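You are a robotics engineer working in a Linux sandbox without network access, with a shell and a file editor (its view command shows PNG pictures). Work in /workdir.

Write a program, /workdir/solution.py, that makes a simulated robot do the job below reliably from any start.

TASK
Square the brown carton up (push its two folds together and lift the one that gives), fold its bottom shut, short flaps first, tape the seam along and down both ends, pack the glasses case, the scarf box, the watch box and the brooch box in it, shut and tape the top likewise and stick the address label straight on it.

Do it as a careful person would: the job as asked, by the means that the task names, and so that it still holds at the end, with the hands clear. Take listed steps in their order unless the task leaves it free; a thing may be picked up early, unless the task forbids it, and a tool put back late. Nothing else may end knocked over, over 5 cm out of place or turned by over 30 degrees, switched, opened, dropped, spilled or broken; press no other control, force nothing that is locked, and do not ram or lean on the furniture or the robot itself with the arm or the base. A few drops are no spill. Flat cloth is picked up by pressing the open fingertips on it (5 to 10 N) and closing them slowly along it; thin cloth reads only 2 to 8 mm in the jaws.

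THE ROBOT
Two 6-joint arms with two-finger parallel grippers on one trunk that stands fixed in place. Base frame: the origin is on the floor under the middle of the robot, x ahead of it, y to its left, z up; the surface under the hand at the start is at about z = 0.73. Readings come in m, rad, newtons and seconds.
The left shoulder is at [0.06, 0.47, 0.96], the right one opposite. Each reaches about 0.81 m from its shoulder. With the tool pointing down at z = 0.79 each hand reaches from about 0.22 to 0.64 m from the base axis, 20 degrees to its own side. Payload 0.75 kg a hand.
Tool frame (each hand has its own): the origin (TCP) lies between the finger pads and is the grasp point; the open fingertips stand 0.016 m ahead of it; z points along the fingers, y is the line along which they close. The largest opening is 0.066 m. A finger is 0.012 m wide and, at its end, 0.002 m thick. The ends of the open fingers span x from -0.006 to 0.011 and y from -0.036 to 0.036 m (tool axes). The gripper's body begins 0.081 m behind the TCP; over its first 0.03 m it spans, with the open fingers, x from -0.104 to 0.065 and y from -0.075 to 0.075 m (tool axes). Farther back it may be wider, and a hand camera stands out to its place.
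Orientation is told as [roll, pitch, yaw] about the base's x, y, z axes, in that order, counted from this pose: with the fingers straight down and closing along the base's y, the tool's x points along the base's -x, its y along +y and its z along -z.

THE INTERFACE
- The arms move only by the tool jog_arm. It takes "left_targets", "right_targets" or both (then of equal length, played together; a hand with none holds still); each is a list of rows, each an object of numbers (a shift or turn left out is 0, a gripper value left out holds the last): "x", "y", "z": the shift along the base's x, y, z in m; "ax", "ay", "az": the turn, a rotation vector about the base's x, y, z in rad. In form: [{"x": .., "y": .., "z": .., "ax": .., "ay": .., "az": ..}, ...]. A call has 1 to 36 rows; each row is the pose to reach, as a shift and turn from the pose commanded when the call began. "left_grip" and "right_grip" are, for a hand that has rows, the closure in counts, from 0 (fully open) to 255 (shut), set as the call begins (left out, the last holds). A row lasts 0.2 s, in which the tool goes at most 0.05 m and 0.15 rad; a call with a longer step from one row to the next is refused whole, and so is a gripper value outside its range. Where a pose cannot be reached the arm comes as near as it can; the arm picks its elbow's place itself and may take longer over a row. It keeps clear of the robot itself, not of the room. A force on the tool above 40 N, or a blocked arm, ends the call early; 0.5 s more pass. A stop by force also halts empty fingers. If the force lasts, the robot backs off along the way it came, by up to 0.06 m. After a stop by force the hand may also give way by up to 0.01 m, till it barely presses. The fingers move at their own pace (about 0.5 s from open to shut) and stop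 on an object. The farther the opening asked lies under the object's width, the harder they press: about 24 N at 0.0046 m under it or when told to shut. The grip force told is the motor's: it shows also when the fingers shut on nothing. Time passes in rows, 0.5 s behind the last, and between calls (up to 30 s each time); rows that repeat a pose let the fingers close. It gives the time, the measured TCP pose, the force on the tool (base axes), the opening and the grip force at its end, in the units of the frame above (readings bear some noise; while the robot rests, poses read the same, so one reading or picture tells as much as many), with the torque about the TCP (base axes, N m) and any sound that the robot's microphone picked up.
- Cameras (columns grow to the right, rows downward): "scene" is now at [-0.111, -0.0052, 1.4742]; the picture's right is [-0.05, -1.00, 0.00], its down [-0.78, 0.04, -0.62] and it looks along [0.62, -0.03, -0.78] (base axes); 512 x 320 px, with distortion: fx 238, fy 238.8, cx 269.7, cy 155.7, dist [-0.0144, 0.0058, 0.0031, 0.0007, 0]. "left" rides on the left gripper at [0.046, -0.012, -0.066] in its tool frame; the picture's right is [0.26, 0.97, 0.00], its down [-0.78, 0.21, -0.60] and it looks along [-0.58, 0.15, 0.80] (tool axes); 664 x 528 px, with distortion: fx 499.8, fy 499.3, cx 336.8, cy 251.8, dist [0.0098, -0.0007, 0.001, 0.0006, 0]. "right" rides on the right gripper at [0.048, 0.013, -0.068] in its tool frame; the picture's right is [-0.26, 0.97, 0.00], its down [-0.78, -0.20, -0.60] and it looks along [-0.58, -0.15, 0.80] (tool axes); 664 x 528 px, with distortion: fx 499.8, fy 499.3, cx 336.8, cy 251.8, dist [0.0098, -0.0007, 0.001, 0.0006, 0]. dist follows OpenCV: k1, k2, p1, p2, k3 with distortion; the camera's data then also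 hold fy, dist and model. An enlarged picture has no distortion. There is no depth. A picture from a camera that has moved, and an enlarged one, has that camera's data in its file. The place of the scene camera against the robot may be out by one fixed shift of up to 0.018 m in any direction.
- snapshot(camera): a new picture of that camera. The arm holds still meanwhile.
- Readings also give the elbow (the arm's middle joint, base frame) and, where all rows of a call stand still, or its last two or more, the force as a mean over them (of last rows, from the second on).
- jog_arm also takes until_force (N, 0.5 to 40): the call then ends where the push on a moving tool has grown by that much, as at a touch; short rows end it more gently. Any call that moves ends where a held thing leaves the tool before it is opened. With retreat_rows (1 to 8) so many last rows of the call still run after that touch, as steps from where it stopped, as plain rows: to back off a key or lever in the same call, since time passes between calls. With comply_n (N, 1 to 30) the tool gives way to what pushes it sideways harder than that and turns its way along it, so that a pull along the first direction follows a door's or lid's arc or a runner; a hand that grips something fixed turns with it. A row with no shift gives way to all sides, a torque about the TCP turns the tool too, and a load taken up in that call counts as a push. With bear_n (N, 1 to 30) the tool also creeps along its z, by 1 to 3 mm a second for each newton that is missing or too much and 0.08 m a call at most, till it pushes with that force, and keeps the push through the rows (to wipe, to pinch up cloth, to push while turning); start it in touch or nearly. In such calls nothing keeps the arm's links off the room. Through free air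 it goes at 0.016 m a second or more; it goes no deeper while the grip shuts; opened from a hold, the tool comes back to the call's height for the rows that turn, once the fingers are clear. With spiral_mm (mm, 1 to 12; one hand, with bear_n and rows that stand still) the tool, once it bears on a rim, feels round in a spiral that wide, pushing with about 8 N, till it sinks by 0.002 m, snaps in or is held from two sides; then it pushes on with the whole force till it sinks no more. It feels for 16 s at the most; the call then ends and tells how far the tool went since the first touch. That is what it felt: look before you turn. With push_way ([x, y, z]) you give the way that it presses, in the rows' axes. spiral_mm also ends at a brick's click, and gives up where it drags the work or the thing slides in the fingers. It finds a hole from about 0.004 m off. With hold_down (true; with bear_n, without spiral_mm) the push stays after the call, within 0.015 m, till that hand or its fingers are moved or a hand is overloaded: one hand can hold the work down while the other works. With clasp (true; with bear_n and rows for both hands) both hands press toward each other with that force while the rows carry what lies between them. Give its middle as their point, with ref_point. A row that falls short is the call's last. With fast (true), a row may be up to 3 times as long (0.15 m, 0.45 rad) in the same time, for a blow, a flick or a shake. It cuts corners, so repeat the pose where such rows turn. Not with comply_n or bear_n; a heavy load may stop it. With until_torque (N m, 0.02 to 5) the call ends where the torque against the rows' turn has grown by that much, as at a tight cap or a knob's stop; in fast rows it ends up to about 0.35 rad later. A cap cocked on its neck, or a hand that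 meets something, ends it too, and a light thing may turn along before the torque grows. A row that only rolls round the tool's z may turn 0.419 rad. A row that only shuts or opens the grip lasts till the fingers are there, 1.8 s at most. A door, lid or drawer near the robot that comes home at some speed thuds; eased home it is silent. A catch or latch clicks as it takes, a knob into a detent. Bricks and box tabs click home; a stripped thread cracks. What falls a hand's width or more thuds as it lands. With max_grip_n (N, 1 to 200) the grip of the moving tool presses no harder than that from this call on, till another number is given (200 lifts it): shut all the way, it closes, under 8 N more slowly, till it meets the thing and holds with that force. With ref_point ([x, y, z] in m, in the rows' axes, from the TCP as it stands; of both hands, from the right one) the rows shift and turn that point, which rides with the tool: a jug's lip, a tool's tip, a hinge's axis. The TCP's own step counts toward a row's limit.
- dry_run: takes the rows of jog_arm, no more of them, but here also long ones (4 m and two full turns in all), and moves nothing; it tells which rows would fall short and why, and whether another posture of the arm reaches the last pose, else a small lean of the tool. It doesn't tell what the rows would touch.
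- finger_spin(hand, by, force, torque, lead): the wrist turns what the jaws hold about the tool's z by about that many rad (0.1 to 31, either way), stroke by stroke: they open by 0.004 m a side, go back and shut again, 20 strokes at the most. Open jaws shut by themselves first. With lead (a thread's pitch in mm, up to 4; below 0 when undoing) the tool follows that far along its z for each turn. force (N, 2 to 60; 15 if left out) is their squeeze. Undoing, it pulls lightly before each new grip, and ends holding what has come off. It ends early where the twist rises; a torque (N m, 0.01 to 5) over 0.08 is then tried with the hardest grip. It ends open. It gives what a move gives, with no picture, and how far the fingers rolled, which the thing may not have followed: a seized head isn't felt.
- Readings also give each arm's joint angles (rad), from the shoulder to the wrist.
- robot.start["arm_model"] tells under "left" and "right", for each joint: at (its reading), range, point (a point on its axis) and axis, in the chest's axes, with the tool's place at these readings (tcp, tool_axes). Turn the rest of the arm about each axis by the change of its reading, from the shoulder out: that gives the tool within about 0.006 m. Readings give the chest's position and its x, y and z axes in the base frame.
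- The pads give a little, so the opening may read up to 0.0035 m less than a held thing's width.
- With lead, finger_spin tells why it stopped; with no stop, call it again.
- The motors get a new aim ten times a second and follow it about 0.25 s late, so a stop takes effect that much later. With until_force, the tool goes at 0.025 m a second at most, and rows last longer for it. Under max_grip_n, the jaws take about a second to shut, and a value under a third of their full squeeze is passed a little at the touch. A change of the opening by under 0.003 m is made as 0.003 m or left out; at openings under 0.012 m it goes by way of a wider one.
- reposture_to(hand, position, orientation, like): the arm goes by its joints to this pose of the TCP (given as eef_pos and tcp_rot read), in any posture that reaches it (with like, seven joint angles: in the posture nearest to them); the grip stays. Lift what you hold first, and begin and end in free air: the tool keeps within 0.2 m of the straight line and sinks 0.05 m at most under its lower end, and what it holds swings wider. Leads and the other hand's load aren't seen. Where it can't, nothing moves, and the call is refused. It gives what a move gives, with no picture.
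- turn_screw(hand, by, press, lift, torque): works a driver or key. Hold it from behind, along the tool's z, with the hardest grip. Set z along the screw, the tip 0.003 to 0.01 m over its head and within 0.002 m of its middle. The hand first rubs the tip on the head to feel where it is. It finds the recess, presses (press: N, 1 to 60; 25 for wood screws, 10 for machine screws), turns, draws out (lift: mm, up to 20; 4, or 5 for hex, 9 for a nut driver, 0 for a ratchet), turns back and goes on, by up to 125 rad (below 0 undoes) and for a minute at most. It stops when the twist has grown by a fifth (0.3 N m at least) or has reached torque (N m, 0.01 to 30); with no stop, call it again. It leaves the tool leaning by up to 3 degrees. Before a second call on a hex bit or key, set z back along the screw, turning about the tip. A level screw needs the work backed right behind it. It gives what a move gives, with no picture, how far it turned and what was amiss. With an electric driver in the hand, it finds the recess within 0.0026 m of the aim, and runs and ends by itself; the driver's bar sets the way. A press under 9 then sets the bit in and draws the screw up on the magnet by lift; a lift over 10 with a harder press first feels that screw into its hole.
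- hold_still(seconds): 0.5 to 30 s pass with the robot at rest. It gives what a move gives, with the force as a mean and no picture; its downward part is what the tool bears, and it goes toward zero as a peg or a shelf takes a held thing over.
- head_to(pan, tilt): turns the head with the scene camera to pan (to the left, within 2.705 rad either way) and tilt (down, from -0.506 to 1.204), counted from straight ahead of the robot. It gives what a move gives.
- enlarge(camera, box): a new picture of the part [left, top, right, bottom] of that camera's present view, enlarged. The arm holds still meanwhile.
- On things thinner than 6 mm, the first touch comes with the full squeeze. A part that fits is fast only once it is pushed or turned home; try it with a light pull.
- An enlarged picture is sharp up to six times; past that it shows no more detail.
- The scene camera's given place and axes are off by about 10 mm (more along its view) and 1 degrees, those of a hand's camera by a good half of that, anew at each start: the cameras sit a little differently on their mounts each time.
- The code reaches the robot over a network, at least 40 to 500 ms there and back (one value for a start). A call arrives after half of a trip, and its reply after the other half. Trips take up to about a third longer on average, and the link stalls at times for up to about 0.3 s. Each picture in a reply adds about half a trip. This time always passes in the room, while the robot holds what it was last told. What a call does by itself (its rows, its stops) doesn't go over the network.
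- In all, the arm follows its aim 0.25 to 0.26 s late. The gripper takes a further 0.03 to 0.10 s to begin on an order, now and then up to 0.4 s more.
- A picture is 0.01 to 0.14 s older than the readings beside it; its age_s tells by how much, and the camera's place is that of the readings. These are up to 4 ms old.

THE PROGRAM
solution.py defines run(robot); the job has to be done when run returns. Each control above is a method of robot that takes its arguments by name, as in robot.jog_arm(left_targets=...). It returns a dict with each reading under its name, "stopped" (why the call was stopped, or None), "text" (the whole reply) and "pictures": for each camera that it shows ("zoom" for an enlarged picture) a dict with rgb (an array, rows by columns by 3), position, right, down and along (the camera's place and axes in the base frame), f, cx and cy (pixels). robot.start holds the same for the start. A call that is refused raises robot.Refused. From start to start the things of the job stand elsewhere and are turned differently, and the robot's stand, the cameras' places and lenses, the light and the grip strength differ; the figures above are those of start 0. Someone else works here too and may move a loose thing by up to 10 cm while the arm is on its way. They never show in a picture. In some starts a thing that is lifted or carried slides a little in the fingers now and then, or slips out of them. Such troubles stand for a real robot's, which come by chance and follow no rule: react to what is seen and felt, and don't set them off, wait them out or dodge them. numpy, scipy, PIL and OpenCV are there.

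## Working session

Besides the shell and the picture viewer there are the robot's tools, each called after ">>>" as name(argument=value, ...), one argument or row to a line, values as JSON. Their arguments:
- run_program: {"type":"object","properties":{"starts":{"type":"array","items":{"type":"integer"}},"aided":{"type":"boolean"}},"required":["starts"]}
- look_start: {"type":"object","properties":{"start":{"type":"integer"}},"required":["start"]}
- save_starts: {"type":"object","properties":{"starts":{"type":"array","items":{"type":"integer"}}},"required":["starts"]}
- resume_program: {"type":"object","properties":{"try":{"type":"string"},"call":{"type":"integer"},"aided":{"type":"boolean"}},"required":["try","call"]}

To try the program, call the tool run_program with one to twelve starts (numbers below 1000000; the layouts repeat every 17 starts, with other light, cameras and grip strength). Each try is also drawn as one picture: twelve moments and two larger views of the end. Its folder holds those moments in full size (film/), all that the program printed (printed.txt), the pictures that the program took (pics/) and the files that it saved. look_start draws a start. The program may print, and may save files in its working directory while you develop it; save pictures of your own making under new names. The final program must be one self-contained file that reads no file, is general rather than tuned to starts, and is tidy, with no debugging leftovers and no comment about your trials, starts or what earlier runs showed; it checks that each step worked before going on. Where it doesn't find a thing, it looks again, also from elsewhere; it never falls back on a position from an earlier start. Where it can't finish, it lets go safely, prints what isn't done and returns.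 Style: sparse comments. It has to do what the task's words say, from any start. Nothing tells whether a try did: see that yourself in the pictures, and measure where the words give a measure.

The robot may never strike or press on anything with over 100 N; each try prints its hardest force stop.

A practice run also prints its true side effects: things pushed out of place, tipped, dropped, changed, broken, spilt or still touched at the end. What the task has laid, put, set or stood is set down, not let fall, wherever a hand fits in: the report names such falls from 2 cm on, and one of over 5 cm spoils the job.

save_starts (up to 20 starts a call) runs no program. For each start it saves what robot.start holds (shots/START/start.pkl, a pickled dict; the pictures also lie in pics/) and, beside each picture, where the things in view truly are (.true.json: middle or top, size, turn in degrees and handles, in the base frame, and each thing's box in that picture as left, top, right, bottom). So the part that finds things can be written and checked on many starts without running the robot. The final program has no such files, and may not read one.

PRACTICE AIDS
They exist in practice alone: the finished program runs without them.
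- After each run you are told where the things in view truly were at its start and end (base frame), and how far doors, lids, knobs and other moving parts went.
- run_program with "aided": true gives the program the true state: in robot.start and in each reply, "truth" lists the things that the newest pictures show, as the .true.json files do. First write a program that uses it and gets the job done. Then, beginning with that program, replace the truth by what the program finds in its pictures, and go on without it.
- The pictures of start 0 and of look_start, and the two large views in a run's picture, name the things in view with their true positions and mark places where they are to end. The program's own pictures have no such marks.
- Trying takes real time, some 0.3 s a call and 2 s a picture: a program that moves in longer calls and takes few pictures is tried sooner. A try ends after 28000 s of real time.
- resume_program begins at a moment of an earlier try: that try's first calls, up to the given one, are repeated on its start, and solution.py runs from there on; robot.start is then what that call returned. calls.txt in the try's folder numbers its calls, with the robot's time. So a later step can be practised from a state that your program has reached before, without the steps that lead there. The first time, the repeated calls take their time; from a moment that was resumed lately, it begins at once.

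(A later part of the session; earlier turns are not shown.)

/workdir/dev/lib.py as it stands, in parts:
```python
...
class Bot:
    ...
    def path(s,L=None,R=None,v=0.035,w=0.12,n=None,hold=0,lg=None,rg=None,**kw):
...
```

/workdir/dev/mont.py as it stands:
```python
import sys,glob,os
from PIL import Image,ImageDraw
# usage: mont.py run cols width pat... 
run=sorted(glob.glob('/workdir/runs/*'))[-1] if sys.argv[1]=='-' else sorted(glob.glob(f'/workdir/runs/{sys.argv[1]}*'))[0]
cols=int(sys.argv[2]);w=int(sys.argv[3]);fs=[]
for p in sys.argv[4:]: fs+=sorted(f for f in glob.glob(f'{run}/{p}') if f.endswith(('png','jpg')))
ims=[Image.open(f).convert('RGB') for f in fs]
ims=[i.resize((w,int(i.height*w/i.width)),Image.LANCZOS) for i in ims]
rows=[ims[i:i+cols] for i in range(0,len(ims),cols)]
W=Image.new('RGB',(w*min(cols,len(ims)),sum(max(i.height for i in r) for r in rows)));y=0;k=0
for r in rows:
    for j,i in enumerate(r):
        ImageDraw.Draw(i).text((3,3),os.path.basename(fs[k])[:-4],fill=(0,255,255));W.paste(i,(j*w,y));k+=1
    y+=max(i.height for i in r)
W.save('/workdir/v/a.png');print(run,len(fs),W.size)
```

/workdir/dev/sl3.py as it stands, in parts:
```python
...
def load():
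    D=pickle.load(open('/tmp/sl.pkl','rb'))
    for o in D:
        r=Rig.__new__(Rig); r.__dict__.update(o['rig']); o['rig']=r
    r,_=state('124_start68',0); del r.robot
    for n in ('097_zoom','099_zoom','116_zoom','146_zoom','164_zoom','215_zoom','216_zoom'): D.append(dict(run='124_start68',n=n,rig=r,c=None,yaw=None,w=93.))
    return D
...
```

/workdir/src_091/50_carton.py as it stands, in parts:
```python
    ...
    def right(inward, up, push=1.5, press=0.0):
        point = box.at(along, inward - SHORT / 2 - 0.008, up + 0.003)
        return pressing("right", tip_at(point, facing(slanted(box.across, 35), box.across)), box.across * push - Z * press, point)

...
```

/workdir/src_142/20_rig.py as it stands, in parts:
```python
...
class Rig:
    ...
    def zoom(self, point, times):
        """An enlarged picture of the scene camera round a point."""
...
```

View /workdir/v/a.png

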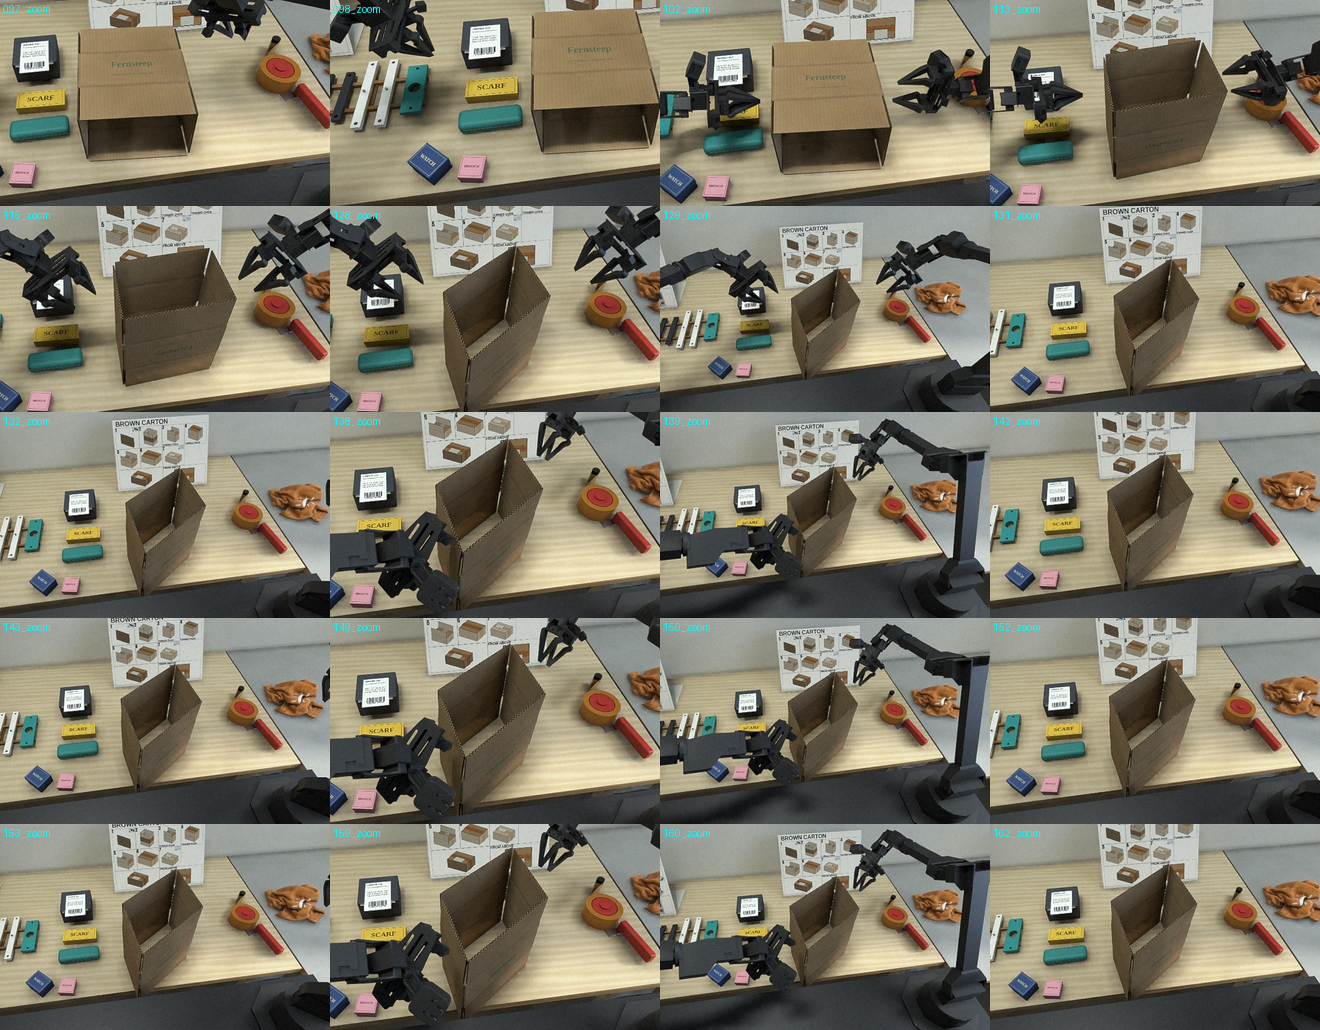

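```bash
cd /workdir && sed -n '84,112p' runs/142_start120/calls.txt | tr '\n' ';'; cat > solution.py <<'E'
def run(robot):
    print(*[l for l in robot.start["text"].splitlines() if "eef" in l or "t_force" in l or "heard" in l])
    robot.enlarge(camera="scene", box=[200, 60, 420, 200])
E
python - <<'E'
import glob,os,subprocess
z=sorted(glob.glob('/workdir/runs/142_start126/pics/*zoom.png'))[-20:]
subprocess.run(['python','dev/mont.py','142_start126','4','330']+['pics/'+os.path.basename(f) for f in z])
E
```

```text
84 168.0 s jog_arm;85 169.0 s jog_arm;86 170.7 s jog_arm;87 175.5 s jog_arm;88 177.2 s jog_arm;89 178.6 s jog_arm;90 179.6 s jog_arm;91 179.8 s enlarge;92 184.0 s jog_arm;93 184.2 s enlarge;94 185.6 s jog_arm;95 186.5 s jog_arm;96 187.6 s jog_arm;97 188.6 s jog_arm;98 189.7 s jog_arm;99 193.5 s jog_arm;100 196.0 s jog_arm;101 206.6 s hold_still;102 209.1 s jog_arm;103 209.2 s enlarge;104 210.4 s enlarge;105 215.1 s jog_arm;106 215.3 s enlarge;107 216.5 s enlarge;108 221.8 s jog_arm;109 222.0 s snapshot;110 226.3 s jog_arm;111 232.2 s jog_arm;112 232.3 s enlarge;/workdir/runs/142_start126 20 (1320, 1030)
```

View /workdir/v/a.png

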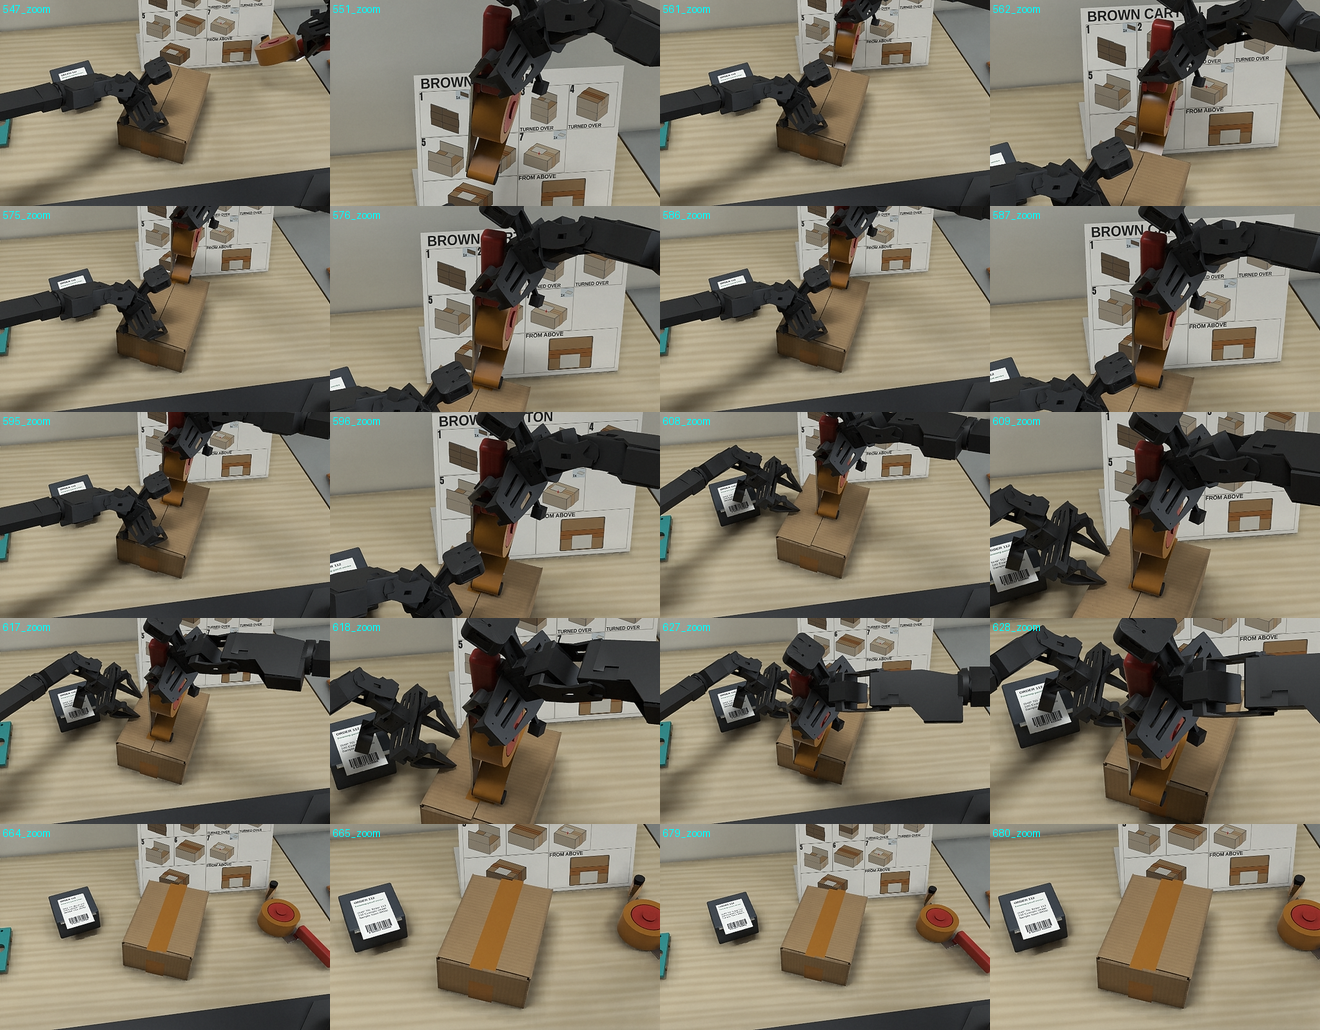

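```bash
cd /workdir && sed -n '560,625p' runs/142_start126/calls.txt | sed 's/ s / /; s/jog_arm/j/; s/snapshot/S/' | tr '\n' ';'; python - <<'E'
import json,glob
for f in sorted(glob.glob('/workdir/runs/142_start126/pics/6[2-5]*right.json')):
    print(f[-14:-5],[round(x,3) for x in json.load(open(f))['position']])
E
python dev/mont.py 142_start126 2 640 pics/609_zoom.png pics/618_zoom.png pics/627_zoom.png 'film/10*'
```

```text
560 1103.9 S;561 1106.8 j;562 1107.9 j;563 1108.2 S;564 1108.6 enlarge;565 1109.7 enlarge;566 1111.7 j;567 1112.6 j;568 1114.1 j;569 1114.3 S;570 1117.1 j;571 1119.2 j;572 1120.3 j;573 1121.5 j;574 1121.7 enlarge;575 1122.7 enlarge;576 1127.1 j;577 1127.3 S;578 1128.4 j;579 1129.6 j;580 1131.7 j;581 1131.9 S;582 1134.0 j;583 1135.6 j;584 1135.8 S;585 1137.3 j;586 1137.5 S;587 1138.9 j;588 1139.1 S;589 1140.5 j;590 1140.7 S;591 1142.0 j;592 1142.2 S;593 1143.4 reposture_to;594 1145.0 j;595 1153.2 j;596 1158.3 j;597 1160.0 j;598 1164.7 j;599 1166.4 j;600 1167.9 j;601 1168.8 reposture_to;602 1170.3 j;603 1172.3 j;604 1177.2 j;605 1178.3 j;606 1179.3 reposture_to;607 1180.8 j;608 1182.7 j;609 1187.1 j;610 1187.3 enlarge;611 1188.3 enlarge;612 1193.2 j;613 1194.3 j;614 1195.4 j;615 1196.6 j;616 1197.5 reposture_to;617 1199.0 j;618 1201.0 j;619 1202.5 j;620 1203.4 reposture_to;621 1205.0 j;622 1207.3 j;623 1211.6 j;624 1211.8 enlarge;625 1212.8 enlarge;622_right [0.311, -0.161, 1.053]
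630_right [0.136, -0.071, 0.956]
634_right [0.158, -0.083, 0.952]
637_right [0.161, -0.085, 0.951]
639_right [0.161, -0.086, 0.95]
641_right [0.167, -0.088, 0.951]
643_right [0.17, -0.09, 0.95]
645_right [0.174, -0.093, 0.951]
/workdir/runs/142_start126 4 (1280, 800)
```

View /workdir/v/a.png

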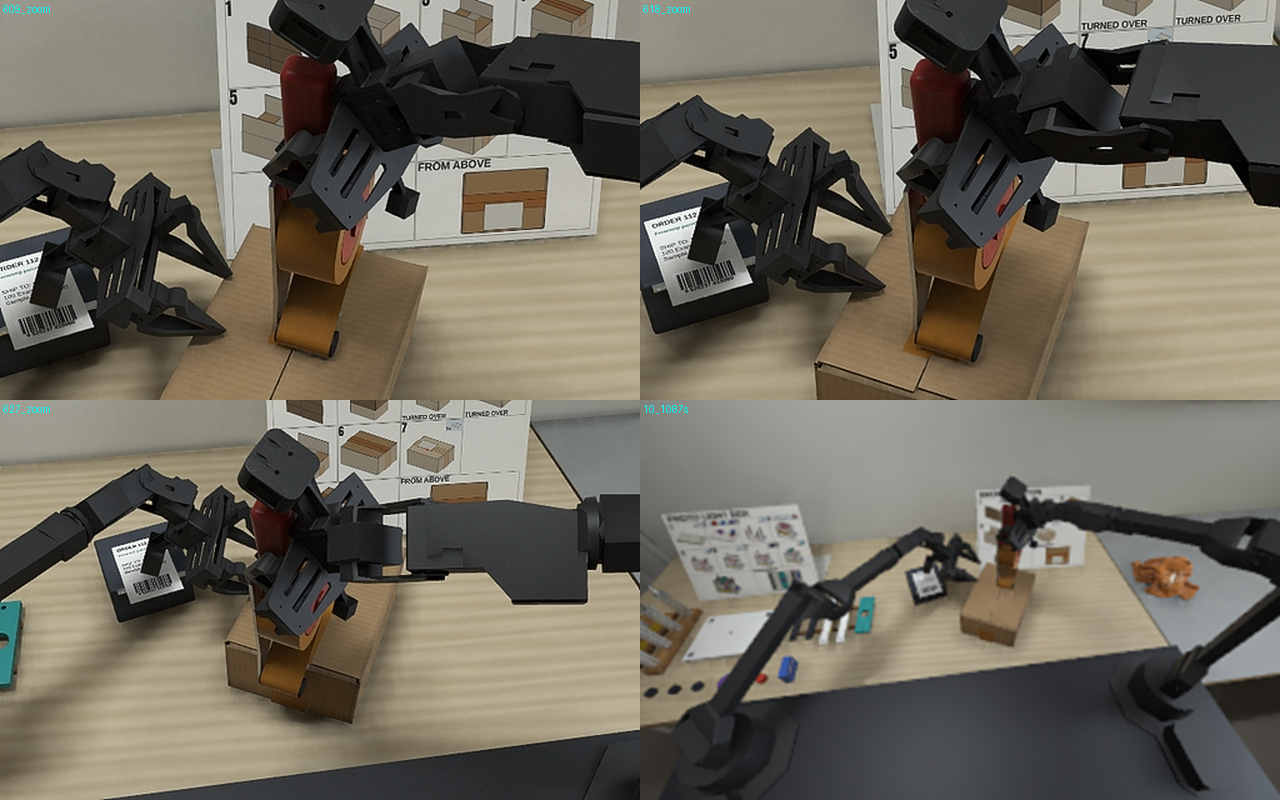

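>>> resume_program(
  try="142_start120",
  call=98,
)

```text
start 120: the program ran to its end; ended at 190 s after 1 calls; force stops 0; side effects: none; picture: runs/143_start120/film.png
truly, at the start (base frame, m): brown carton middle [0.437, -0.145, 0.732], turned -90.0 degrees; glasses case middle [0.403, 0.105, 0.748], turned -89.0 degrees; brown carton inside top [0.392, -0.145, 0.818], turned -90.0 degrees; scarf box middle [0.487, 0.105, 0.745], turned -92.0 degrees; watch box middle [0.303, 0.233, 0.75], turned -132.0 degrees; brooch box middle [0.282, 0.145, 0.744], turned -100.0 degrees; address label middle [0.6, 0.115, 0.805], turned -90.0 degrees; brown carton left bottom flap middle [0.347, -0.11, 0.739], turned to 0.0 degrees (shut 90.0, open 0.0); brown carton front bottom flap middle [0.343, -0.145, 0.732], turned to 0.0 degrees (shut 90.0, open 0.0); brown carton left wall middle [0.437, -0.11, 0.739], turned to 2.0 degrees (shut 90.0, open 0.0); brown carton back bottom flap middle [0.343, -0.315, 0.742], turned to 0.0 degrees (shut 90.0, open 0.0); phone bridge middle [0.517, 0.295, 0.747], turned -90.0 degrees; brown carton left top flap middle [0.527, -0.11, 0.739], turned to 0.0 degrees (shut 90.0, open 0.0); brown carton front top flap middle [0.531, -0.145, 0.732], turned to 0.0 degrees (shut 90.0, open 0.0); brown carton back wall middle [0.437, -0.315, 0.742], turned to 178.0 degrees (shut 90.0, open 0.0); label feeder middle [0.626, 0.115, 0.767], turned -90.0 degrees
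truly, at the end (base frame, m): brown carton middle [0.317, -0.187, 0.866], turned -84.0 degrees; glasses case middle [0.401, 0.108, 0.748], turned -90.0 degrees; brown carton inside top [0.404, -0.178, 0.911], turned -84.0 degrees; scarf box middle [0.487, 0.105, 0.745], turned -92.0 degrees; watch box middle [0.303, 0.233, 0.75], turned -132.0 degrees; brooch box middle [0.282, 0.145, 0.744], turned -100.0 degrees; address label middle [0.6, 0.115, 0.805], turned -90.0 degrees; brown carton right bottom flap middle [0.416, -0.308, 0.956], turned to -0.0 degrees (shut 90.0, open 0.0); brown carton left bottom flap middle [0.393, -0.065, 0.956], turned to 0.0 degrees (shut 90.0, open 0.0); brown carton right wall middle [0.416, -0.308, 0.866], turned to 84.4 degrees (shut 90.0, open 0.0); brown carton left wall middle [0.393, -0.065, 0.866], turned to 84.4 degrees (shut 90.0, open 0.0); brown carton right top flap middle [0.416, -0.308, 0.777], turned to 0.2 degrees (shut 90.0, open 0.0); brown carton back bottom flap middle [0.491, -0.186, 0.96], turned to 0.3 degrees (shut 90.0, open 0.0); brown carton left top flap middle [0.393, -0.065, 0.777], turned to 0.0 degrees (shut 90.0, open 0.0); brown carton front bottom flap middle [0.317, -0.187, 0.96], turned to 0.0 degrees (shut 90.0, open 0.0); brown carton back wall middle [0.491, -0.186, 0.866], turned to 95.6 degrees (shut 90.0, open 0.0)
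truly, parts that move: brown carton left bottom flap turns from 90 (shut) to 0 (open) degrees: 0 at the start, 0 to 0 on the way, 0 at the end; brown carton front bottom flap turns from 90 (shut) to 0 (open) degrees: 0 at the start, 0 to 0 on the way, 0 at the end; brown carton left wall turns from 90 (shut) to 0 (open) degrees: 2 at the start, 2 to 135 on the way, 84.4 at the end; brown carton back bottom flap turns from 90 (shut) to 0 (open) degrees: 0 at the start, 0 to 0.3 on the way, 0.3 at the end; brown carton left top flap turns from 90 (shut) to 0 (open) degrees: 0 at the start, 0 to 0 on the way, 0 at the end; brown carton front top flap turns from 90 (shut) to 0 (open) degrees: 0 at the start, 0 to 0.3 on the way, 0.2 at the end; brown carton back wall turns from 90 (shut) to 0 (open) degrees: 178 at the start, 45 to 178 on the way, 95.6 at the end; brown carton back top flap turns from 90 (shut) to 0 (open) degrees: 0 at the start, 0 to 0.8 on the way, 0.8 at the end
left_eef_pos: [0.4213, -0.0061, 0.9621] left_force: [5.8, -4.8, -0.5] right_eef_pos: [0.4095, -0.3582, 0.9463] right_force: [-4.2, 0.0, -0.1]
```

```bash
cd /workdir && cp dev/solution_142.py solution.py && wc -l solution.py src/*.py && cat src/50_carton.py
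```

```text
  2497 solution.py
   215 src/10_geometry.py
   332 src/20_rig.py
   133 src/30_calibration.py
   141 src/40_seeing.py
   430 src/45_things.py
   486 src/50_carton.py
   386 src/60_tape.py
   260 src/70_pack.py
    78 src/80_label.py
    98 src/90_job.py
  5056 total


# Handling the carton

HOLD = -0.05
MOST_LAG = 0.072  # an arm much farther behind its command counts as blocked
HIGH_RIM, LOW_RIM = TABLE + FLAP + WALL + 0.001, TABLE + WALL + 0.002


def free_place(rig, x, y, yaw, rim, flaps=(0, 0, 0, 0), play=0.04):
    """The carton as near this place as the things round it allow."""
    edge = vec([(a, b, 0) for a in np.linspace(-1, 1, 9) for b in np.linspace(-1, 1, 7)]) * (LONG / 2 + BOARD, SHORT / 2 + BOARD, 0)
    foot, others = edge @ rz(rad(yaw)).T + vec(x, y, TABLE), rig.others("table", *CARTON)
    moves = [vec(a, b, 0) for a, b in itertools.product(np.linspace(-play, play, 9), repeat=2)]
    move = max(moves, key=lambda m: min(gap_to_blocks(foot + m, 0, others), 0.014) - 0.15 * norm(m)
               + min(foot[:, 0].min() + m[0] - rig.edge + 0.03, 0))
    return Box(vec(x, y, 0) + move, rad(yaw), rim, flaps)


def roomiest(hand, ways, enough=0.3):
    """Of several ways for a hand, the one that keeps its joints farthest from their ends."""
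    def worth(way):
        q = vec([inverse(hand, *pose) for pose in way])
        jump = abs(np.diff(q, axis=0)).max() if len(q) > 1 else 0
        return min(min(slack(hand, pose) for pose in way), enough) - (jump > 2) - 0.02 * abs(q[:, 5]).max() * (enough > 0.2)
    return max(ways, key=worth)


def pusher(sleeve, angle, push=0.0, press=0.0, clear=0.0, above=0.0):
    """The right hand with its fingers' sides on the fold that rises.

    As the walls stand up it leans over them and bears down with one finger's edge, so that the carton does not slide."""
    left, a = sleeve.left, rad(angle)
    corner = sleeve.middle - left * (LONG / 2 + clear) + SHORT * (Z * np.sin(a) - left * np.cos(a)) + Z * (2 * BOARD + above)
    roll, slope = rad(np.interp(angle, (45, 85), (0, 45))), rad(np.interp(angle, (20, 45, 95, 135), (6, 25, 72, 64)))
    taper = np.arctan(0.2 * np.cos(roll) + 0.46 * np.sin(roll))
    normal = left * np.cos(slope) - Z * np.sin(slope)
    R = turn(normal * rad(np.interp(angle, (70, 135), (0, -30)))) @ facing(slanted(-left, np.degrees(slope - taper)), left) @ rz(-roll)
    back = np.interp(angle, (0, 60, 90), (0.01, 0.015, 0.028))
    point = vec(0.0075 + 0.2 * back, (0.016 + 0.46 * back) * min(roll * 4, 1), 0.016 - back)
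    return pressing("right", (corner - R @ point, R), unit(sleeve.middle + left * LONG / 2 - corner) * push + normal * press, corner)


def stopper(sleeve, push=0.0, press=0.0, clear=0.0, above=0.0, tilt=21):
    """The left hand with its tips on the table and their corners against the fold that stays down, as high as its crease."""
    point = sleeve.middle + sleeve.left * (LONG / 2 + clear) + Z * (BOARD + above)
    R = facing(slanted(-sleeve.left, tilt), -sleeve.left)
    return pressing("left", (point - R @ vec(0.009, 0, 0.0155), R), -sleeve.left * push - Z * press, point)


def room_to_square(rig, sleeve):
    """The least gap between the other things and the hands or the carton, if it is squared here."""
    others = rig.others("table", *CARTON)
    upright = clasping(sleeve.middle + Z * 0.11 - sleeve.axis * 0.02, sleeve.left, LONG / 2 + 0.03, -sleeve.axis, np.eye(3), 0 * Z)
    reach = [slack("left", stopper(sleeve, clear=-0.01)), *[slack(h, upright[h]) for h in HANDS],
             *[slack("right", pusher(sleeve, *at)) for at in ((2,), (135,), (82, 0, 0, 0, 0.07))]]
    return min((min(reach) - 0.06) * 0.1, clearance("left", stopper(sleeve, clear=0.008), others, hand_points(0.012)),
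               clearance("right", pusher(sleeve, 2, clear=0.008), others, hand_points(0.03)),
               *[gap_to_blocks(Sleeve(sleeve.middle, sleeve.yaw, rad(a)).skin(), 0, others) for a in (2, 20, 45, 90, 135)],
               (sleeve.middle[0] - rig.edge - 0.085) * 0.2)


def better_place(rig, sleeve):
    """Where the flat carton can be dragged straight, with more room to square it; None if it has enough."""
    room, others = room_to_square(rig, sleeve), rig.others("table", "platform", *CARTON)
    if room > 0.001:
        return None
    least = min(gap_to_blocks(sleeve.skin(), 0, others), 0.002) - 0.002
    best, score = None, room + 0.002
    for move in itertools.product(np.arange(-0.14, 0.15, 0.01), np.arange(-0.1, 0.11, 0.01), [0]):
        cost = 0.04 * norm(move)
        if 0.012 - cost > score and gap_to_blocks(np.vstack([sleeve.skin() + vec(move) * t for t in (0.25, 0.5, 0.75, 1)]), 0, others) > least:
            place = Sleeve(sleeve.middle + move, sleeve.yaw, FLAT)
            worth = min(room_to_square(rig, place), 0.012) - cost
            if worth > score:
                best, score = place, worth
    return best


def drag(rig, sleeve, target):
    """Moves the flat carton with the right hand's fingertips pressed on its middle."""
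    def hand(middle, up=0.0, press=0.0):
        point = middle - sleeve.left * 0.09 + Z * (0.008 + up)
        return pressing("right", tip_at(point, facing(-Z, -sleeve.axis)), -Z * press, point)

    def miss():
        return (hand(target.middle)[0] - rig.pose("right")[0]) * (1, 1, 0)

    rig.go("right", hand(sleeve.middle, 0.05 + sleeve.rise[2]), grip=FULL)
    if apart(find_sleeve(rig, sleeve.centre, [sleeve.angle], HANDS), sleeve) > 0.01:
        return
    rig.go("right", hand(sleeve.middle, 0.012 + sleeve.rise[2]))
    rig.line("right", hand(sleeve.middle), hand(sleeve.middle, 0, 6), hand(target.middle, 0, 6), speed=0.007, rest=1)
    beyond = 0 * Z
    for _ in range(3):
        if norm(miss()) > 0.003 and norm(beyond) < 0.04:
            beyond = beyond + miss() * min(1, 0.02 / norm(miss()))
            rig.line("right", hand(target.middle + beyond, 0, 6), speed=0.007, rest=1)
    reached = target.middle - miss()
    rig.line("right", hand(reached, 0, 6), hand(reached), hand(reached, 0.06), speed=0.012)


def raise_walls(rig, sleeve, tilt):
    """Pushes the two folds together and lifts the right one until the walls stand. Tells whether they did."""
    def hands(s, above):
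        return {"left": stopper(s, 0, 0, 0.006, above, tilt), "right": pusher(s, np.degrees(s.angle), 0, 0, 0.006, above)}

    def pushing(a, push):
        return {"left": stopper(s, 0.8 * push, 3, tilt=tilt), "right": pusher(s, max(a, angle), push if angle < 10 else min(push, 6))}

    def squeeze(*steps, **options):
        rig.lead([pushing(*step) for step in steps], **options)
        return norm(rig.tip("left") - rig.tip("right"))

    rig.travel(hands(sleeve, 0.07), grips={"left": 0.012, "right": 0.03})
    s = find_sleeve(rig, sleeve.centre, [sleeve.angle], HANDS)
    if apart(s, sleeve) > 0.008:
        return False
    angle = np.degrees(s.angle)
    most = 15 * min(1, MOST_LAG / max(norm(pushing(5, 15)[h][0] - pushing(5, 0)[h][0]) for h in HANDS))
    rig.travel(hands(s, 0.02))
    rig.lead([hands(s, 0.006)], speed=0.015)
    rig.settle(*HANDS, within=0.001)
    rig.lead([{"left": stopper(s, 0, 1, 0.004, tilt=tilt), "right": pusher(s, angle, clear=0.004)}], speed=0.005, rest=1)
    squeeze((2, 3), (5, 5), speed=0.006, rest=1)
    span = squeeze((5, most), speed=0.003, rest=7)
    rig.note("squeezed")
    shrunk = span - squeeze((10, most), (18, 10), (28, 7), speed=0.006, rest=1)
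    rig.note(f"raised {shrunk * 1000:.0f}")
    if shrunk < 0.005 and angle < 10:
        squeeze((5, 6), (2, 2), speed=0.01)
        rig.lead([hands(s, 0.003), hands(s, 0.06)], speed=0.01)
        return False
    rig.lead([{"left": stopper(s, back, max(0, 3 - 200 * up), clear, up, lean), "right": pusher(s, max(a, angle), push, press)}
              for a, push, press, back, clear, up, lean in
              ((45, 5, 0, 3, 0, 0, tilt), (60, 2, 2, 2, 0, 0, tilt), (73, 0, 4, 1.5, 0, 0.012, 27), (84, 0, 4, 1, 0, 0.035, 35),
               (95, 0, 4, 0.5, 0.008, 0.05, 40))], speed=0.01, rest=2)
    rig.note("stood")
    rig.line("left", stopper(s, 0, 0, 0.04, 0.07, 40), stopper(s, 0, 0, 0.1, 0.15, 34), stopper(s, 0, 0, 0.2, 0.2))
    return True


def overbend(rig, sleeve, seconds):
    """Bends the walls past square for a while, so that they spring back to square."""
    rig.note("alone")
    rig.line("right", *[pusher(sleeve, a, 0, 4) for a in (100, 110, 120, 128)], pusher(sleeve, 135, 0, 6), speed=0.012, rest=2)
    rig.note("overbent")
    rig.robot.hold_still(seconds=seconds)
    rig.line("right", *[pusher(sleeve, a, above=0.016 * min(1, (135 - a) / 25)) for a in (125, 110, 95, 85)],
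             pusher(sleeve, 82, clear=0.04, above=0.07), speed=0.02)


def square_up(rig):
    seconds, drags = 10, 0
    for tilt in (21, 21, 21, 25, 18, 21, 25, 18, 21, 25, 18, 21):
        sleeve = rig.things["carton"]
        if sleeve.angle > rad(85 if seconds < 30 else 80):
            return
        target = sleeve.angle < rad(35) and drags < 5 and better_place(rig, Sleeve(sleeve.middle, sleeve.yaw, FLAT))
        angles = FLAT, rad(15), rad(45), rad(75), SQUARE
        try:
            if target:
                drags += 1
                drag(rig, sleeve, target)
            elif raise_walls(rig, sleeve, tilt):
                overbend(rig, rig.things["carton"], seconds)
                seconds, angles = min(2 * seconds, 30), angles[::-1]
        except Failed as trouble:
            print("Squaring again:", trouble)
            rig.withdraw(*HANDS)
            review_items(rig)
        find_sleeve(rig, rig.things["carton"].centre, angles, HANDS)
    raise Failed("the carton does not open")


def clasping(centre, n, half, side, roll, offset, push=0.0):
    """Both hands' tips on two opposite walls: the shut left hand is the pivot, the open right one does the turning."""
    R = facing(n, roll @ side)
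    axes = {"left": facing(slanted(heading(rad(-75)) - 1.5 * n, 81), -Z - 0.35 * X), "right": turn(R[:, 1] * -rad(10) * R[2, 0]) @ R}
    out = {}
    for hand, R in axes.items():
        point, inward = centre + SIDE[hand] * n * half + roll @ offset, -SIDE[hand] * n
        corner = R @ vec(0.0045, 0, 0) + inward * 0.005 * abs(inward @ R[:, 0])
        out[hand] = pressing(hand, tip_at(point - corner, R), inward * push, point)
    return out


def clasp(rig, thing, find, grasp, half, result, target, target_axis, angle, lift):
    """Takes the carton between the hands, turns it about the line between them and sets it down as the result.

    Grasp gives the carton's centre, the way to the left hand, the right hand's x and how far the tips are off the centre."""
    def hands(thing, centre, n, gap, roll=0.0, push=0.0):
        _, axis, side, offset = grasp(thing)
        swung = rz(bearing(n) - bearing(axis))
        return clasping(centre, n, half + gap, swung @ side, turn(n * roll), swung @ offset, push)

    def hover(thing):
        middle, axis = grasp(thing)[:2]
        rig.travel(hands(thing, middle + Z * 0.04, axis, 0.03), grips={"left": 0, "right": 0.06})

    thing, push, top = approach(thing, hover, find), 6, vec(target[0], target[1], lift)
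    middle, axis = grasp(thing)[:2]
    rig.lead([hands(thing, middle, axis, 0.012)], speed=0.02)
    rig.settle(*HANDS)
    rig.lead([hands(thing, middle, axis, 0, 0, push)], speed=0.008, rest=1)
    rig.note("clasped")
    steps = [hands(thing, middle + Z * 0.03, axis, 0, 0, push)]
    for t in np.linspace(0, 1, 1 + int(abs(angle) / rad(10)))[1:]:
        s = min(1, 0.3 + 0.7 * abs(angle) * t / rad(30))
        steps.append(hands(thing, middle + (top - middle) * s, unit(axis + (target_axis - axis) * min(1, 2 * t)), 0, angle * t, push))
    rig.lead(steps, speed=0.02, swing=0.1, rest=1)
    rig.note("turned")
    keep(rig, result)
    rig.lead([hands(thing, target, target_axis, 0, angle, push)], speed=0.012, rest=1)
    rig.note("down")
    rig.lead([hands(thing, target, target_axis, 0.012, angle)], speed=0.01)
    rig.lead([hands(thing, target + Z * 0.04, target_axis, 0.05, angle)])


def lying_grasp(sleeve):
    return sleeve.centre, sleeve.left, -sleeve.axis, Z * 0.018 - sleeve.axis * 0.022


def stand_on_top(rig, sleeve, place):
    """Stands the squared carton on its top flaps, with its long side from left to right."""
    clasp(rig, sleeve, lambda s: find_sleeve(rig, s.centre, [SQUARE], HANDS), lying_grasp, LONG / 2 + BOARD,
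          place, place.at(0, 0, -0.001 - WALL / 2), place.along, np.pi / 2, 0.91)


def turn_over(rig, box, place):
    clasp(rig, box, lambda b: find_box(rig, b, free=HANDS), lambda b: (b.at(0, 0, -WALL / 2), b.across, Z, -Z * 0.022), SHORT / 2 + BOARD,
          place, place.at(0, 0, 0.003 - WALL / 2), place.across, -np.pi, 0.925)


def flap_way(hand, hinge, inward, arc, fingers, opening=FULL, side=1):
    """Poses that lead the leading fingertip round a hinge: (angle from upright, radius, force).

    The finger is on the flap's outside for side 1 and on its inside for side -1."""
    ways = []
    for sign in (1, -1):
        R = facing(fingers, sign * np.cross(Z, inward))
        finger = R @ vec(0.003, (opening / 2 + 0.001) * np.sign(R[:, 1] @ inward), 0.016)
        way = []
        for angle, radius, force in arc:
            out, onward = Z * np.cos(rad(angle)) + inward * np.sin(rad(angle)), inward * np.cos(rad(angle)) - Z * np.sin(rad(angle))
            point = hinge + out * radius - onward * BOARD * (side > 0)
            way.append(pressing(hand, (point - finger, R), onward * force * side, point))
        ways.append(way)
    return roomiest(hand, ways)


def splay_long_flaps(rig):
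    """Bends both long flaps outward, so that the hand fits between them. Their edges need not slide on the fingers."""
    def ways(box):
        out = {}
        for hand, tilt in (("left", 35), ("right", 25)):
            tips = [FLAP * heading(-rad(a)) - 0.018 * heading(-rad(max(a, tilt + 5))) for a in (-12, 0, 15, 30, 45, 60, 72, 82)]
            arc = [(np.degrees(bearing(t)), norm(t), 1.5 * (i > 1)) for i, t in enumerate(tips)]
            out[hand] = flap_way(hand, box.at(0, SIDE[hand] * SHORT / 2), -SIDE[hand] * box.across, arc,
                                 slanted(-SIDE[hand] * box.across, tilt) + box.along * 0.3 * (hand == "left"), 0.045, -1)
        return out

    def hover(box):
        rig.travel({h: (w[0][0] - w[0][1][:, 2] * 0.05, w[0][1]) for h, w in ways(box).items()}, grips=dict.fromkeys(HANDS, 0.045))

    for _ in range(3):
        box = approach(rig.things["carton"].near_yaw(0), hover, lambda b: find_box(rig, b, (1, 3), HANDS))
        rig.settle(*HANDS)
        rig.follow(ways(box), speed=0.012, rest=2)
        rig.note("splayed")
        rig.robot.hold_still(seconds=8)
        rig.follow({h: [w[-2], w[-3], (w[-3][0] + Z * 0.07, w[-3][1])] for h, w in ways(box).items()}, speed=0.015)
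        keep(rig, box.bent(0, -45))
        rig.park(*HANDS)
        box = find_box(rig, box.bent(0, -35), (1, 3), HANDS)
        for side in (1, -1):
            if box.flaps[2 - side] > -40:
                angle = spread_angle(rig, rig.zoom(box.at(0, 0, -0.03), 2.4), box, side)
                box = keep(rig, box.folded({2 - side: angle} if angle else {}))
        if box.flaps[1::2].max() < -25:
            return
    raise Failed("the long flaps do not stay apart")


def fold_short_flaps(rig, packed):
    """Both short flaps at once, so that the carton stays put, and well past flat, so that they stay down.

    The open sleeve tends to shear under the push, which jams the flaps. Pushing a little off the middle holds it square."""
    depth, opening = (124, 0) if packed else (138, FULL)
    arc = [(-18, 0.11, 0) if packed else (-35, 0.075, 0), (-15, 0.055, 0)]
    arc += [(a, 0.045, 3) for a in range(0, depth - 4, 15)] + [(depth, 0.045, 5)]

    def ways(box):
        box = box.near_yaw(rad(130))
        fingers = {h: slanted(-SIDE[h] * box.along, 40) for h in HANDS}
        if packed:
            fingers = {"left": slanted(box.across - 0.5 * box.along, 38), "right": slanted(box.along, 8)}
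        return {h: flap_way(h, box.at(SIDE[h] * LONG / 2, 0.03 if packed else SIDE[h] * aside, -0.004), -SIDE[h] * box.along,
                            arc, fingers[h], opening) for h in HANDS}

    def hover(box):
        rig.travel({h: w[0] for h, w in ways(box).items()}, grips=dict.fromkeys(HANDS, opening))

    for aside in (0.008, 0.018, 0, 0.028):
        box = approach(rig.things["carton"], hover, lambda b: find_box(rig, b, free=HANDS))
        way = ways(box)
        rig.follow({h: w[1:2] for h, w in way.items()})
        rig.settle(*HANDS)
        rig.follow({h: w[2:9] for h, w in way.items()}, speed=0.01, rest=1)
        jammed = max(rig.pose(h)[0][2] - rig.aim[h][0][2] for h in HANDS) > 0.013
        fine(rig, f"level {jammed}")  #dev
        if not jammed:
            rig.follow({h: w[9:] for h, w in way.items()}, speed=0.01, rest=2)
            rig.note("bent")
            rig.robot.hold_still(seconds=10)
        rig.follow({h: [(rig.aim[h][0] + Z * 0.05, w[0][1]), (w[0][0] + Z * 0.03, w[0][1])] for h, w in way.items()}, speed=0.02)
        box = find_box(rig, box.folded({0: 30 if jammed else 75, 2: 30 if jammed else 75}), (0, 2), HANDS)
        rig.note(f"shorts {box.flaps.round()}")
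        if box.flaps[::2].min() > 40 and not jammed:
            keep(rig, box.folded(dict.fromkeys((0, 2), 78 if packed else 88)))
            return
    raise Failed("the short flaps do not stay down")


def slide(rig, box, target, flap):
    """Pinches an upright flap, given by the way from the middle to it, and slides the carton to the target."""
    def stages(box):
        return [Box(box.middle + (target.middle - box.middle) * t, box.yaw + wrap(target.yaw - box.yaw) * t, box.rim, box.flaps)
                for t in np.linspace(0, 1, 10)]

    def way(box):
        return roomiest("right", [[(b.at(flap[0] * (LONG + BOARD) / 2, flap[1] * (SHORT + BOARD) / 2, FLAP - 0.022),
                                    facing(-Z, sign * (b.across if flap[0] else b.along))) for b in stages(box)] for sign in (1, -1)])

    def hover(box):
        p, R = way(box)[0]
        rig.go("right", (p + Z * 0.06, R), grip=0.05)

    for _ in range(3):
        box = approach(box, hover, lambda b: find_box(rig, b, free=["right"]))
        rig.line("right", way(box)[0], speed=0.02)
        rig.settle("right")
        rig.grip("right", 0, max_grip_n=200)
        try:
            rig.line("right", *[(p + Z * 0.003, R) for p, R in way(box)], speed=0.012, swing=0.08)
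        finally:
            keep(rig, stages(box)[np.argmin([norm(p - rig.pose("right")[0]) for p, _ in way(box)])])
        rig.settle("right")
        rig.note("swung")
        rig.grip("right", 0.04)
        rig.shift("right", Z * 0.06)
        box = find_box(rig, Box(target.middle, target.yaw, box.rim, box.flaps), free=["right"])
        if apart(box, target) < 0.016:
            return box
    raise Failed("the carton does not follow the hand")


def on_seam(box, along, across=0.0, up=0.0, force=0 * Z):
    """The open left hand with its fingertips astride the seam."""
    way = unit(box.along - box.across)
    point = box.at(along, across, BOARD + 0.004 + up)
    return pressing("left", tip_at(point, facing(slanted(way, 42), -way)), force, point)


class Closing:
    """Folds both long flaps flat and leaves the left hand holding them down."""

    def __init__(self, rig):
        self.rig, self.box, self.force = rig, rig.things["carton"].near_yaw(0), 2.0

    def hand(self, hand, inward, up, push=0.0, press=0.0):
        """A hand with its leading fingertips so far inward of its flap's hinge and above it."""
        box = self.box
        if hand == "left":
            return on_seam(box, 0.015, SHORT / 2 + 0.031 - inward, up - BOARD, -box.across * push - Z * press)
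        point = box.at(0.005, inward - SHORT / 2 - 0.008, up + 0.003)
        return pressing(hand, tip_at(point, facing(slanted(box.across, 35), box.across)), box.across * push - Z * press, point)

    def on_flap(self, hand, angle):
        radius = np.interp(angle, (44, 60), (0.07, 0.069 if hand == "left" else 0.062))
        sin, cos = np.sin(rad(angle)), np.cos(rad(angle))
        press = max(self.force * sin, np.interp(angle, (45, 60, 75, 90), (0, 2, 4, 8.5)))
        return self.hand(hand, radius * sin - BOARD * cos, radius * cos + BOARD * sin, self.force * cos, press)

    def wedge(self, back, up, push=0.0):
        """The right hand across the short flaps, with its tips inside the left wall."""
        point = self.box.at(0, SHORT / 2 - 0.004 - back, up)
        return pressing("right", tip_at(point, facing(slanted(self.box.across, 56), -self.box.across)), self.box.across * push, point)

    def hover(self, box, poses):
        self.box = box
        self.rig.travel(poses(), grips=dict.fromkeys(HANDS, FULL))

    def approach(self, poses):
        approach(self.box, lambda box: self.hover(box, poses), lambda box: find_box(self.rig, box, free=HANDS))

    def bend(self, first, poses):
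        """Bends flaps half way in, and pushes as hard as their creases turn out to need."""
        for angles in (range(first, 1, 15), [15], [30], [44], [44]):
            ways = {h: [poses(a)[h] for a in angles] for h in poses(0)}
            self.rig.follow(ways, speed=0.012, rest=1)
            push = self.rig.effort({h: -SIDE[h] * self.box.across for h in ways})
            self.force = np.clip(push / np.cos(rad(angles[-1])) + 0.3, 1.5, 7)
            print(f"   crease {angles[-1]} {self.force:.1f}", end="")  #dev

    def lies_flat(self, *hands):
        """The fingertips tell. If it has to be done again, a flap that was down springs back only half way."""
        tips = {h: (self.rig.tip(h) - self.box.at(0, 0)) @ rz(self.box.yaw) for h in hands}
        print("   tips", (vec(list(tips.values()))[:, 1:] * 1000).round().ravel())  #dev
        down = {h: tip[2] < 0.02 and abs(tip[1]) - 0.02 * (h == "left") < 0.058 for h, tip in tips.items()}
        if not all(down.values()):
            keep(self.rig, self.box.folded({2 - SIDE[h]: 55 * down[h] for h in hands}))
            raise Failed("a long flap does not go down")

    def both(self):
        self.approach(lambda: {h: self.hand(h, -0.035, 0.06) for h in HANDS})
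        self.rig.settle(*HANDS)
        self.bend(-15, lambda a: {h: self.on_flap(h, a) for h in HANDS})
        self.rig.lead([{h: self.on_flap(h, a) for h in HANDS} for a in (60, 75, 90)], speed=0.01, rest=3)

    def in_turn(self, creased, stiff):
        """A flap that has been folded before does not push back, so its hand lays it flat and holds the carton by it."""
        def poses(a):
            return {stiff: self.on_flap(stiff, a), creased: self.hand(creased, 0.065, BOARD, self.force * np.cos(rad(a)), 8.5)}

        self.approach(lambda: {h: self.hand(h, -0.035, 0.06) for h in HANDS})
        self.rig.settle(*HANDS)
        self.rig.line(creased, *[self.on_flap(creased, a) for a in (0, 30, 44, 60, 75, 90)], speed=0.012, rest=1)
        self.bend(-15, poses)
        self.rig.lead([poses(a) for a in (60, 75, 90)], speed=0.01, rest=3)

    def left_first(self):
        """In the packed carton the short flaps stay half up, so the right hand holds them down for the left flap."""
        rig = self.rig
        self.approach(lambda: {"left": self.hand("left", -0.085, 0.055), "right": self.wedge(0.05, 0.11)})
        rig.line("right", self.wedge(0.012, 0.04), speed=0.02)
        rig.settle(*HANDS)
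        rig.line("right", self.wedge(0.008, 0), self.wedge(0.002, -0.018), speed=0.01, rest=1)
        rig.note("wedged")
        self.bend(-45, lambda a: {"left": self.on_flap("left", a), "right": self.wedge(0.002, -0.018, self.force * np.cos(rad(a)) * (a > -45))})
        rig.grip("right", 0.02, rest=6)
        rig.note("left half")
        rig.lead([{"left": self.on_flap("left", a), "right": self.wedge(back, up)} for a, back, up in
                  ((52, 0.015, -0.01), (60, 0.04, 0.005), (68, 0.075, 0.028), (76, 0.11, 0.06), (85, 0.14, 0.09), (90, 0.17, 0.12))], speed=0.012)
        rig.note("left flat")
        self.lies_flat("left")
        self.box = find_box(rig, self.box.folded({0: 90, 1: 90, 2: 90}), [3])

    def right_last(self):
        rig = self.rig
        rig.go("right", self.hand("right", -0.085, 0.055), grip=FULL)
        rig.line("left", self.hand("left", 0.065, BOARD, 0, 8), speed=0.01)
        self.bend(-45, lambda a: {"right": self.on_flap("right", a)})
        rig.line("right", *[self.on_flap("right", a) for a in (60, 75, 90)], speed=0.012, rest=3)

    def hold(self):
        """The left hand goes astride the seam and takes the right flap over."""
        rig = self.rig
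        rig.note("folded")
        box = self.box = find_box(rig, self.box.bent(90, 90))
        self.lies_flat(*HANDS)
        rig.line("left", self.hand("left", 0.07, BOARD + 0.004, 0, 3), on_seam(box, HOLD + 0.015, 0.02, 0.005, -box.across - Z * 2),
                 on_seam(box, HOLD, 0, 0.004, -box.across - Z * 2), speed=0.01, rest=1)
        rig.settle("left", within=0.006)
        rig.line("left", on_seam(box, HOLD, force=-Z * 9), speed=0.01, rest=1)
        rig.line("right", self.hand("right", 0.06, 0.04), self.hand("right", -0.03, 0.08))
        rig.note("held")
        box = find_box(rig, box)
        view = rig.zoom(box.at(0, 0), 3.2)
        gap = view.sample(plane(box.at(0, -0.04), box.along * 0.005, -box.across * 0.005, 7, 7), evidence(rig, view, ["carton"], []))
        print("   gap", gap.mean().round(2))  #dev
        if gap.mean() < 0.25:
            raise Failed("the right long flap does not stay down")


def fold_long_flaps(rig, packed):
    closing = Closing(rig)
    left, right = closing.box.flaps[1::2] > 40
    if packed and not left:
        closing.left_first()
        closing.right_last()
    elif packed or left == right:
        closing.both()
    else:
        closing.in_turn(*HANDS[::1 if left else -1])
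    closing.hold()
```

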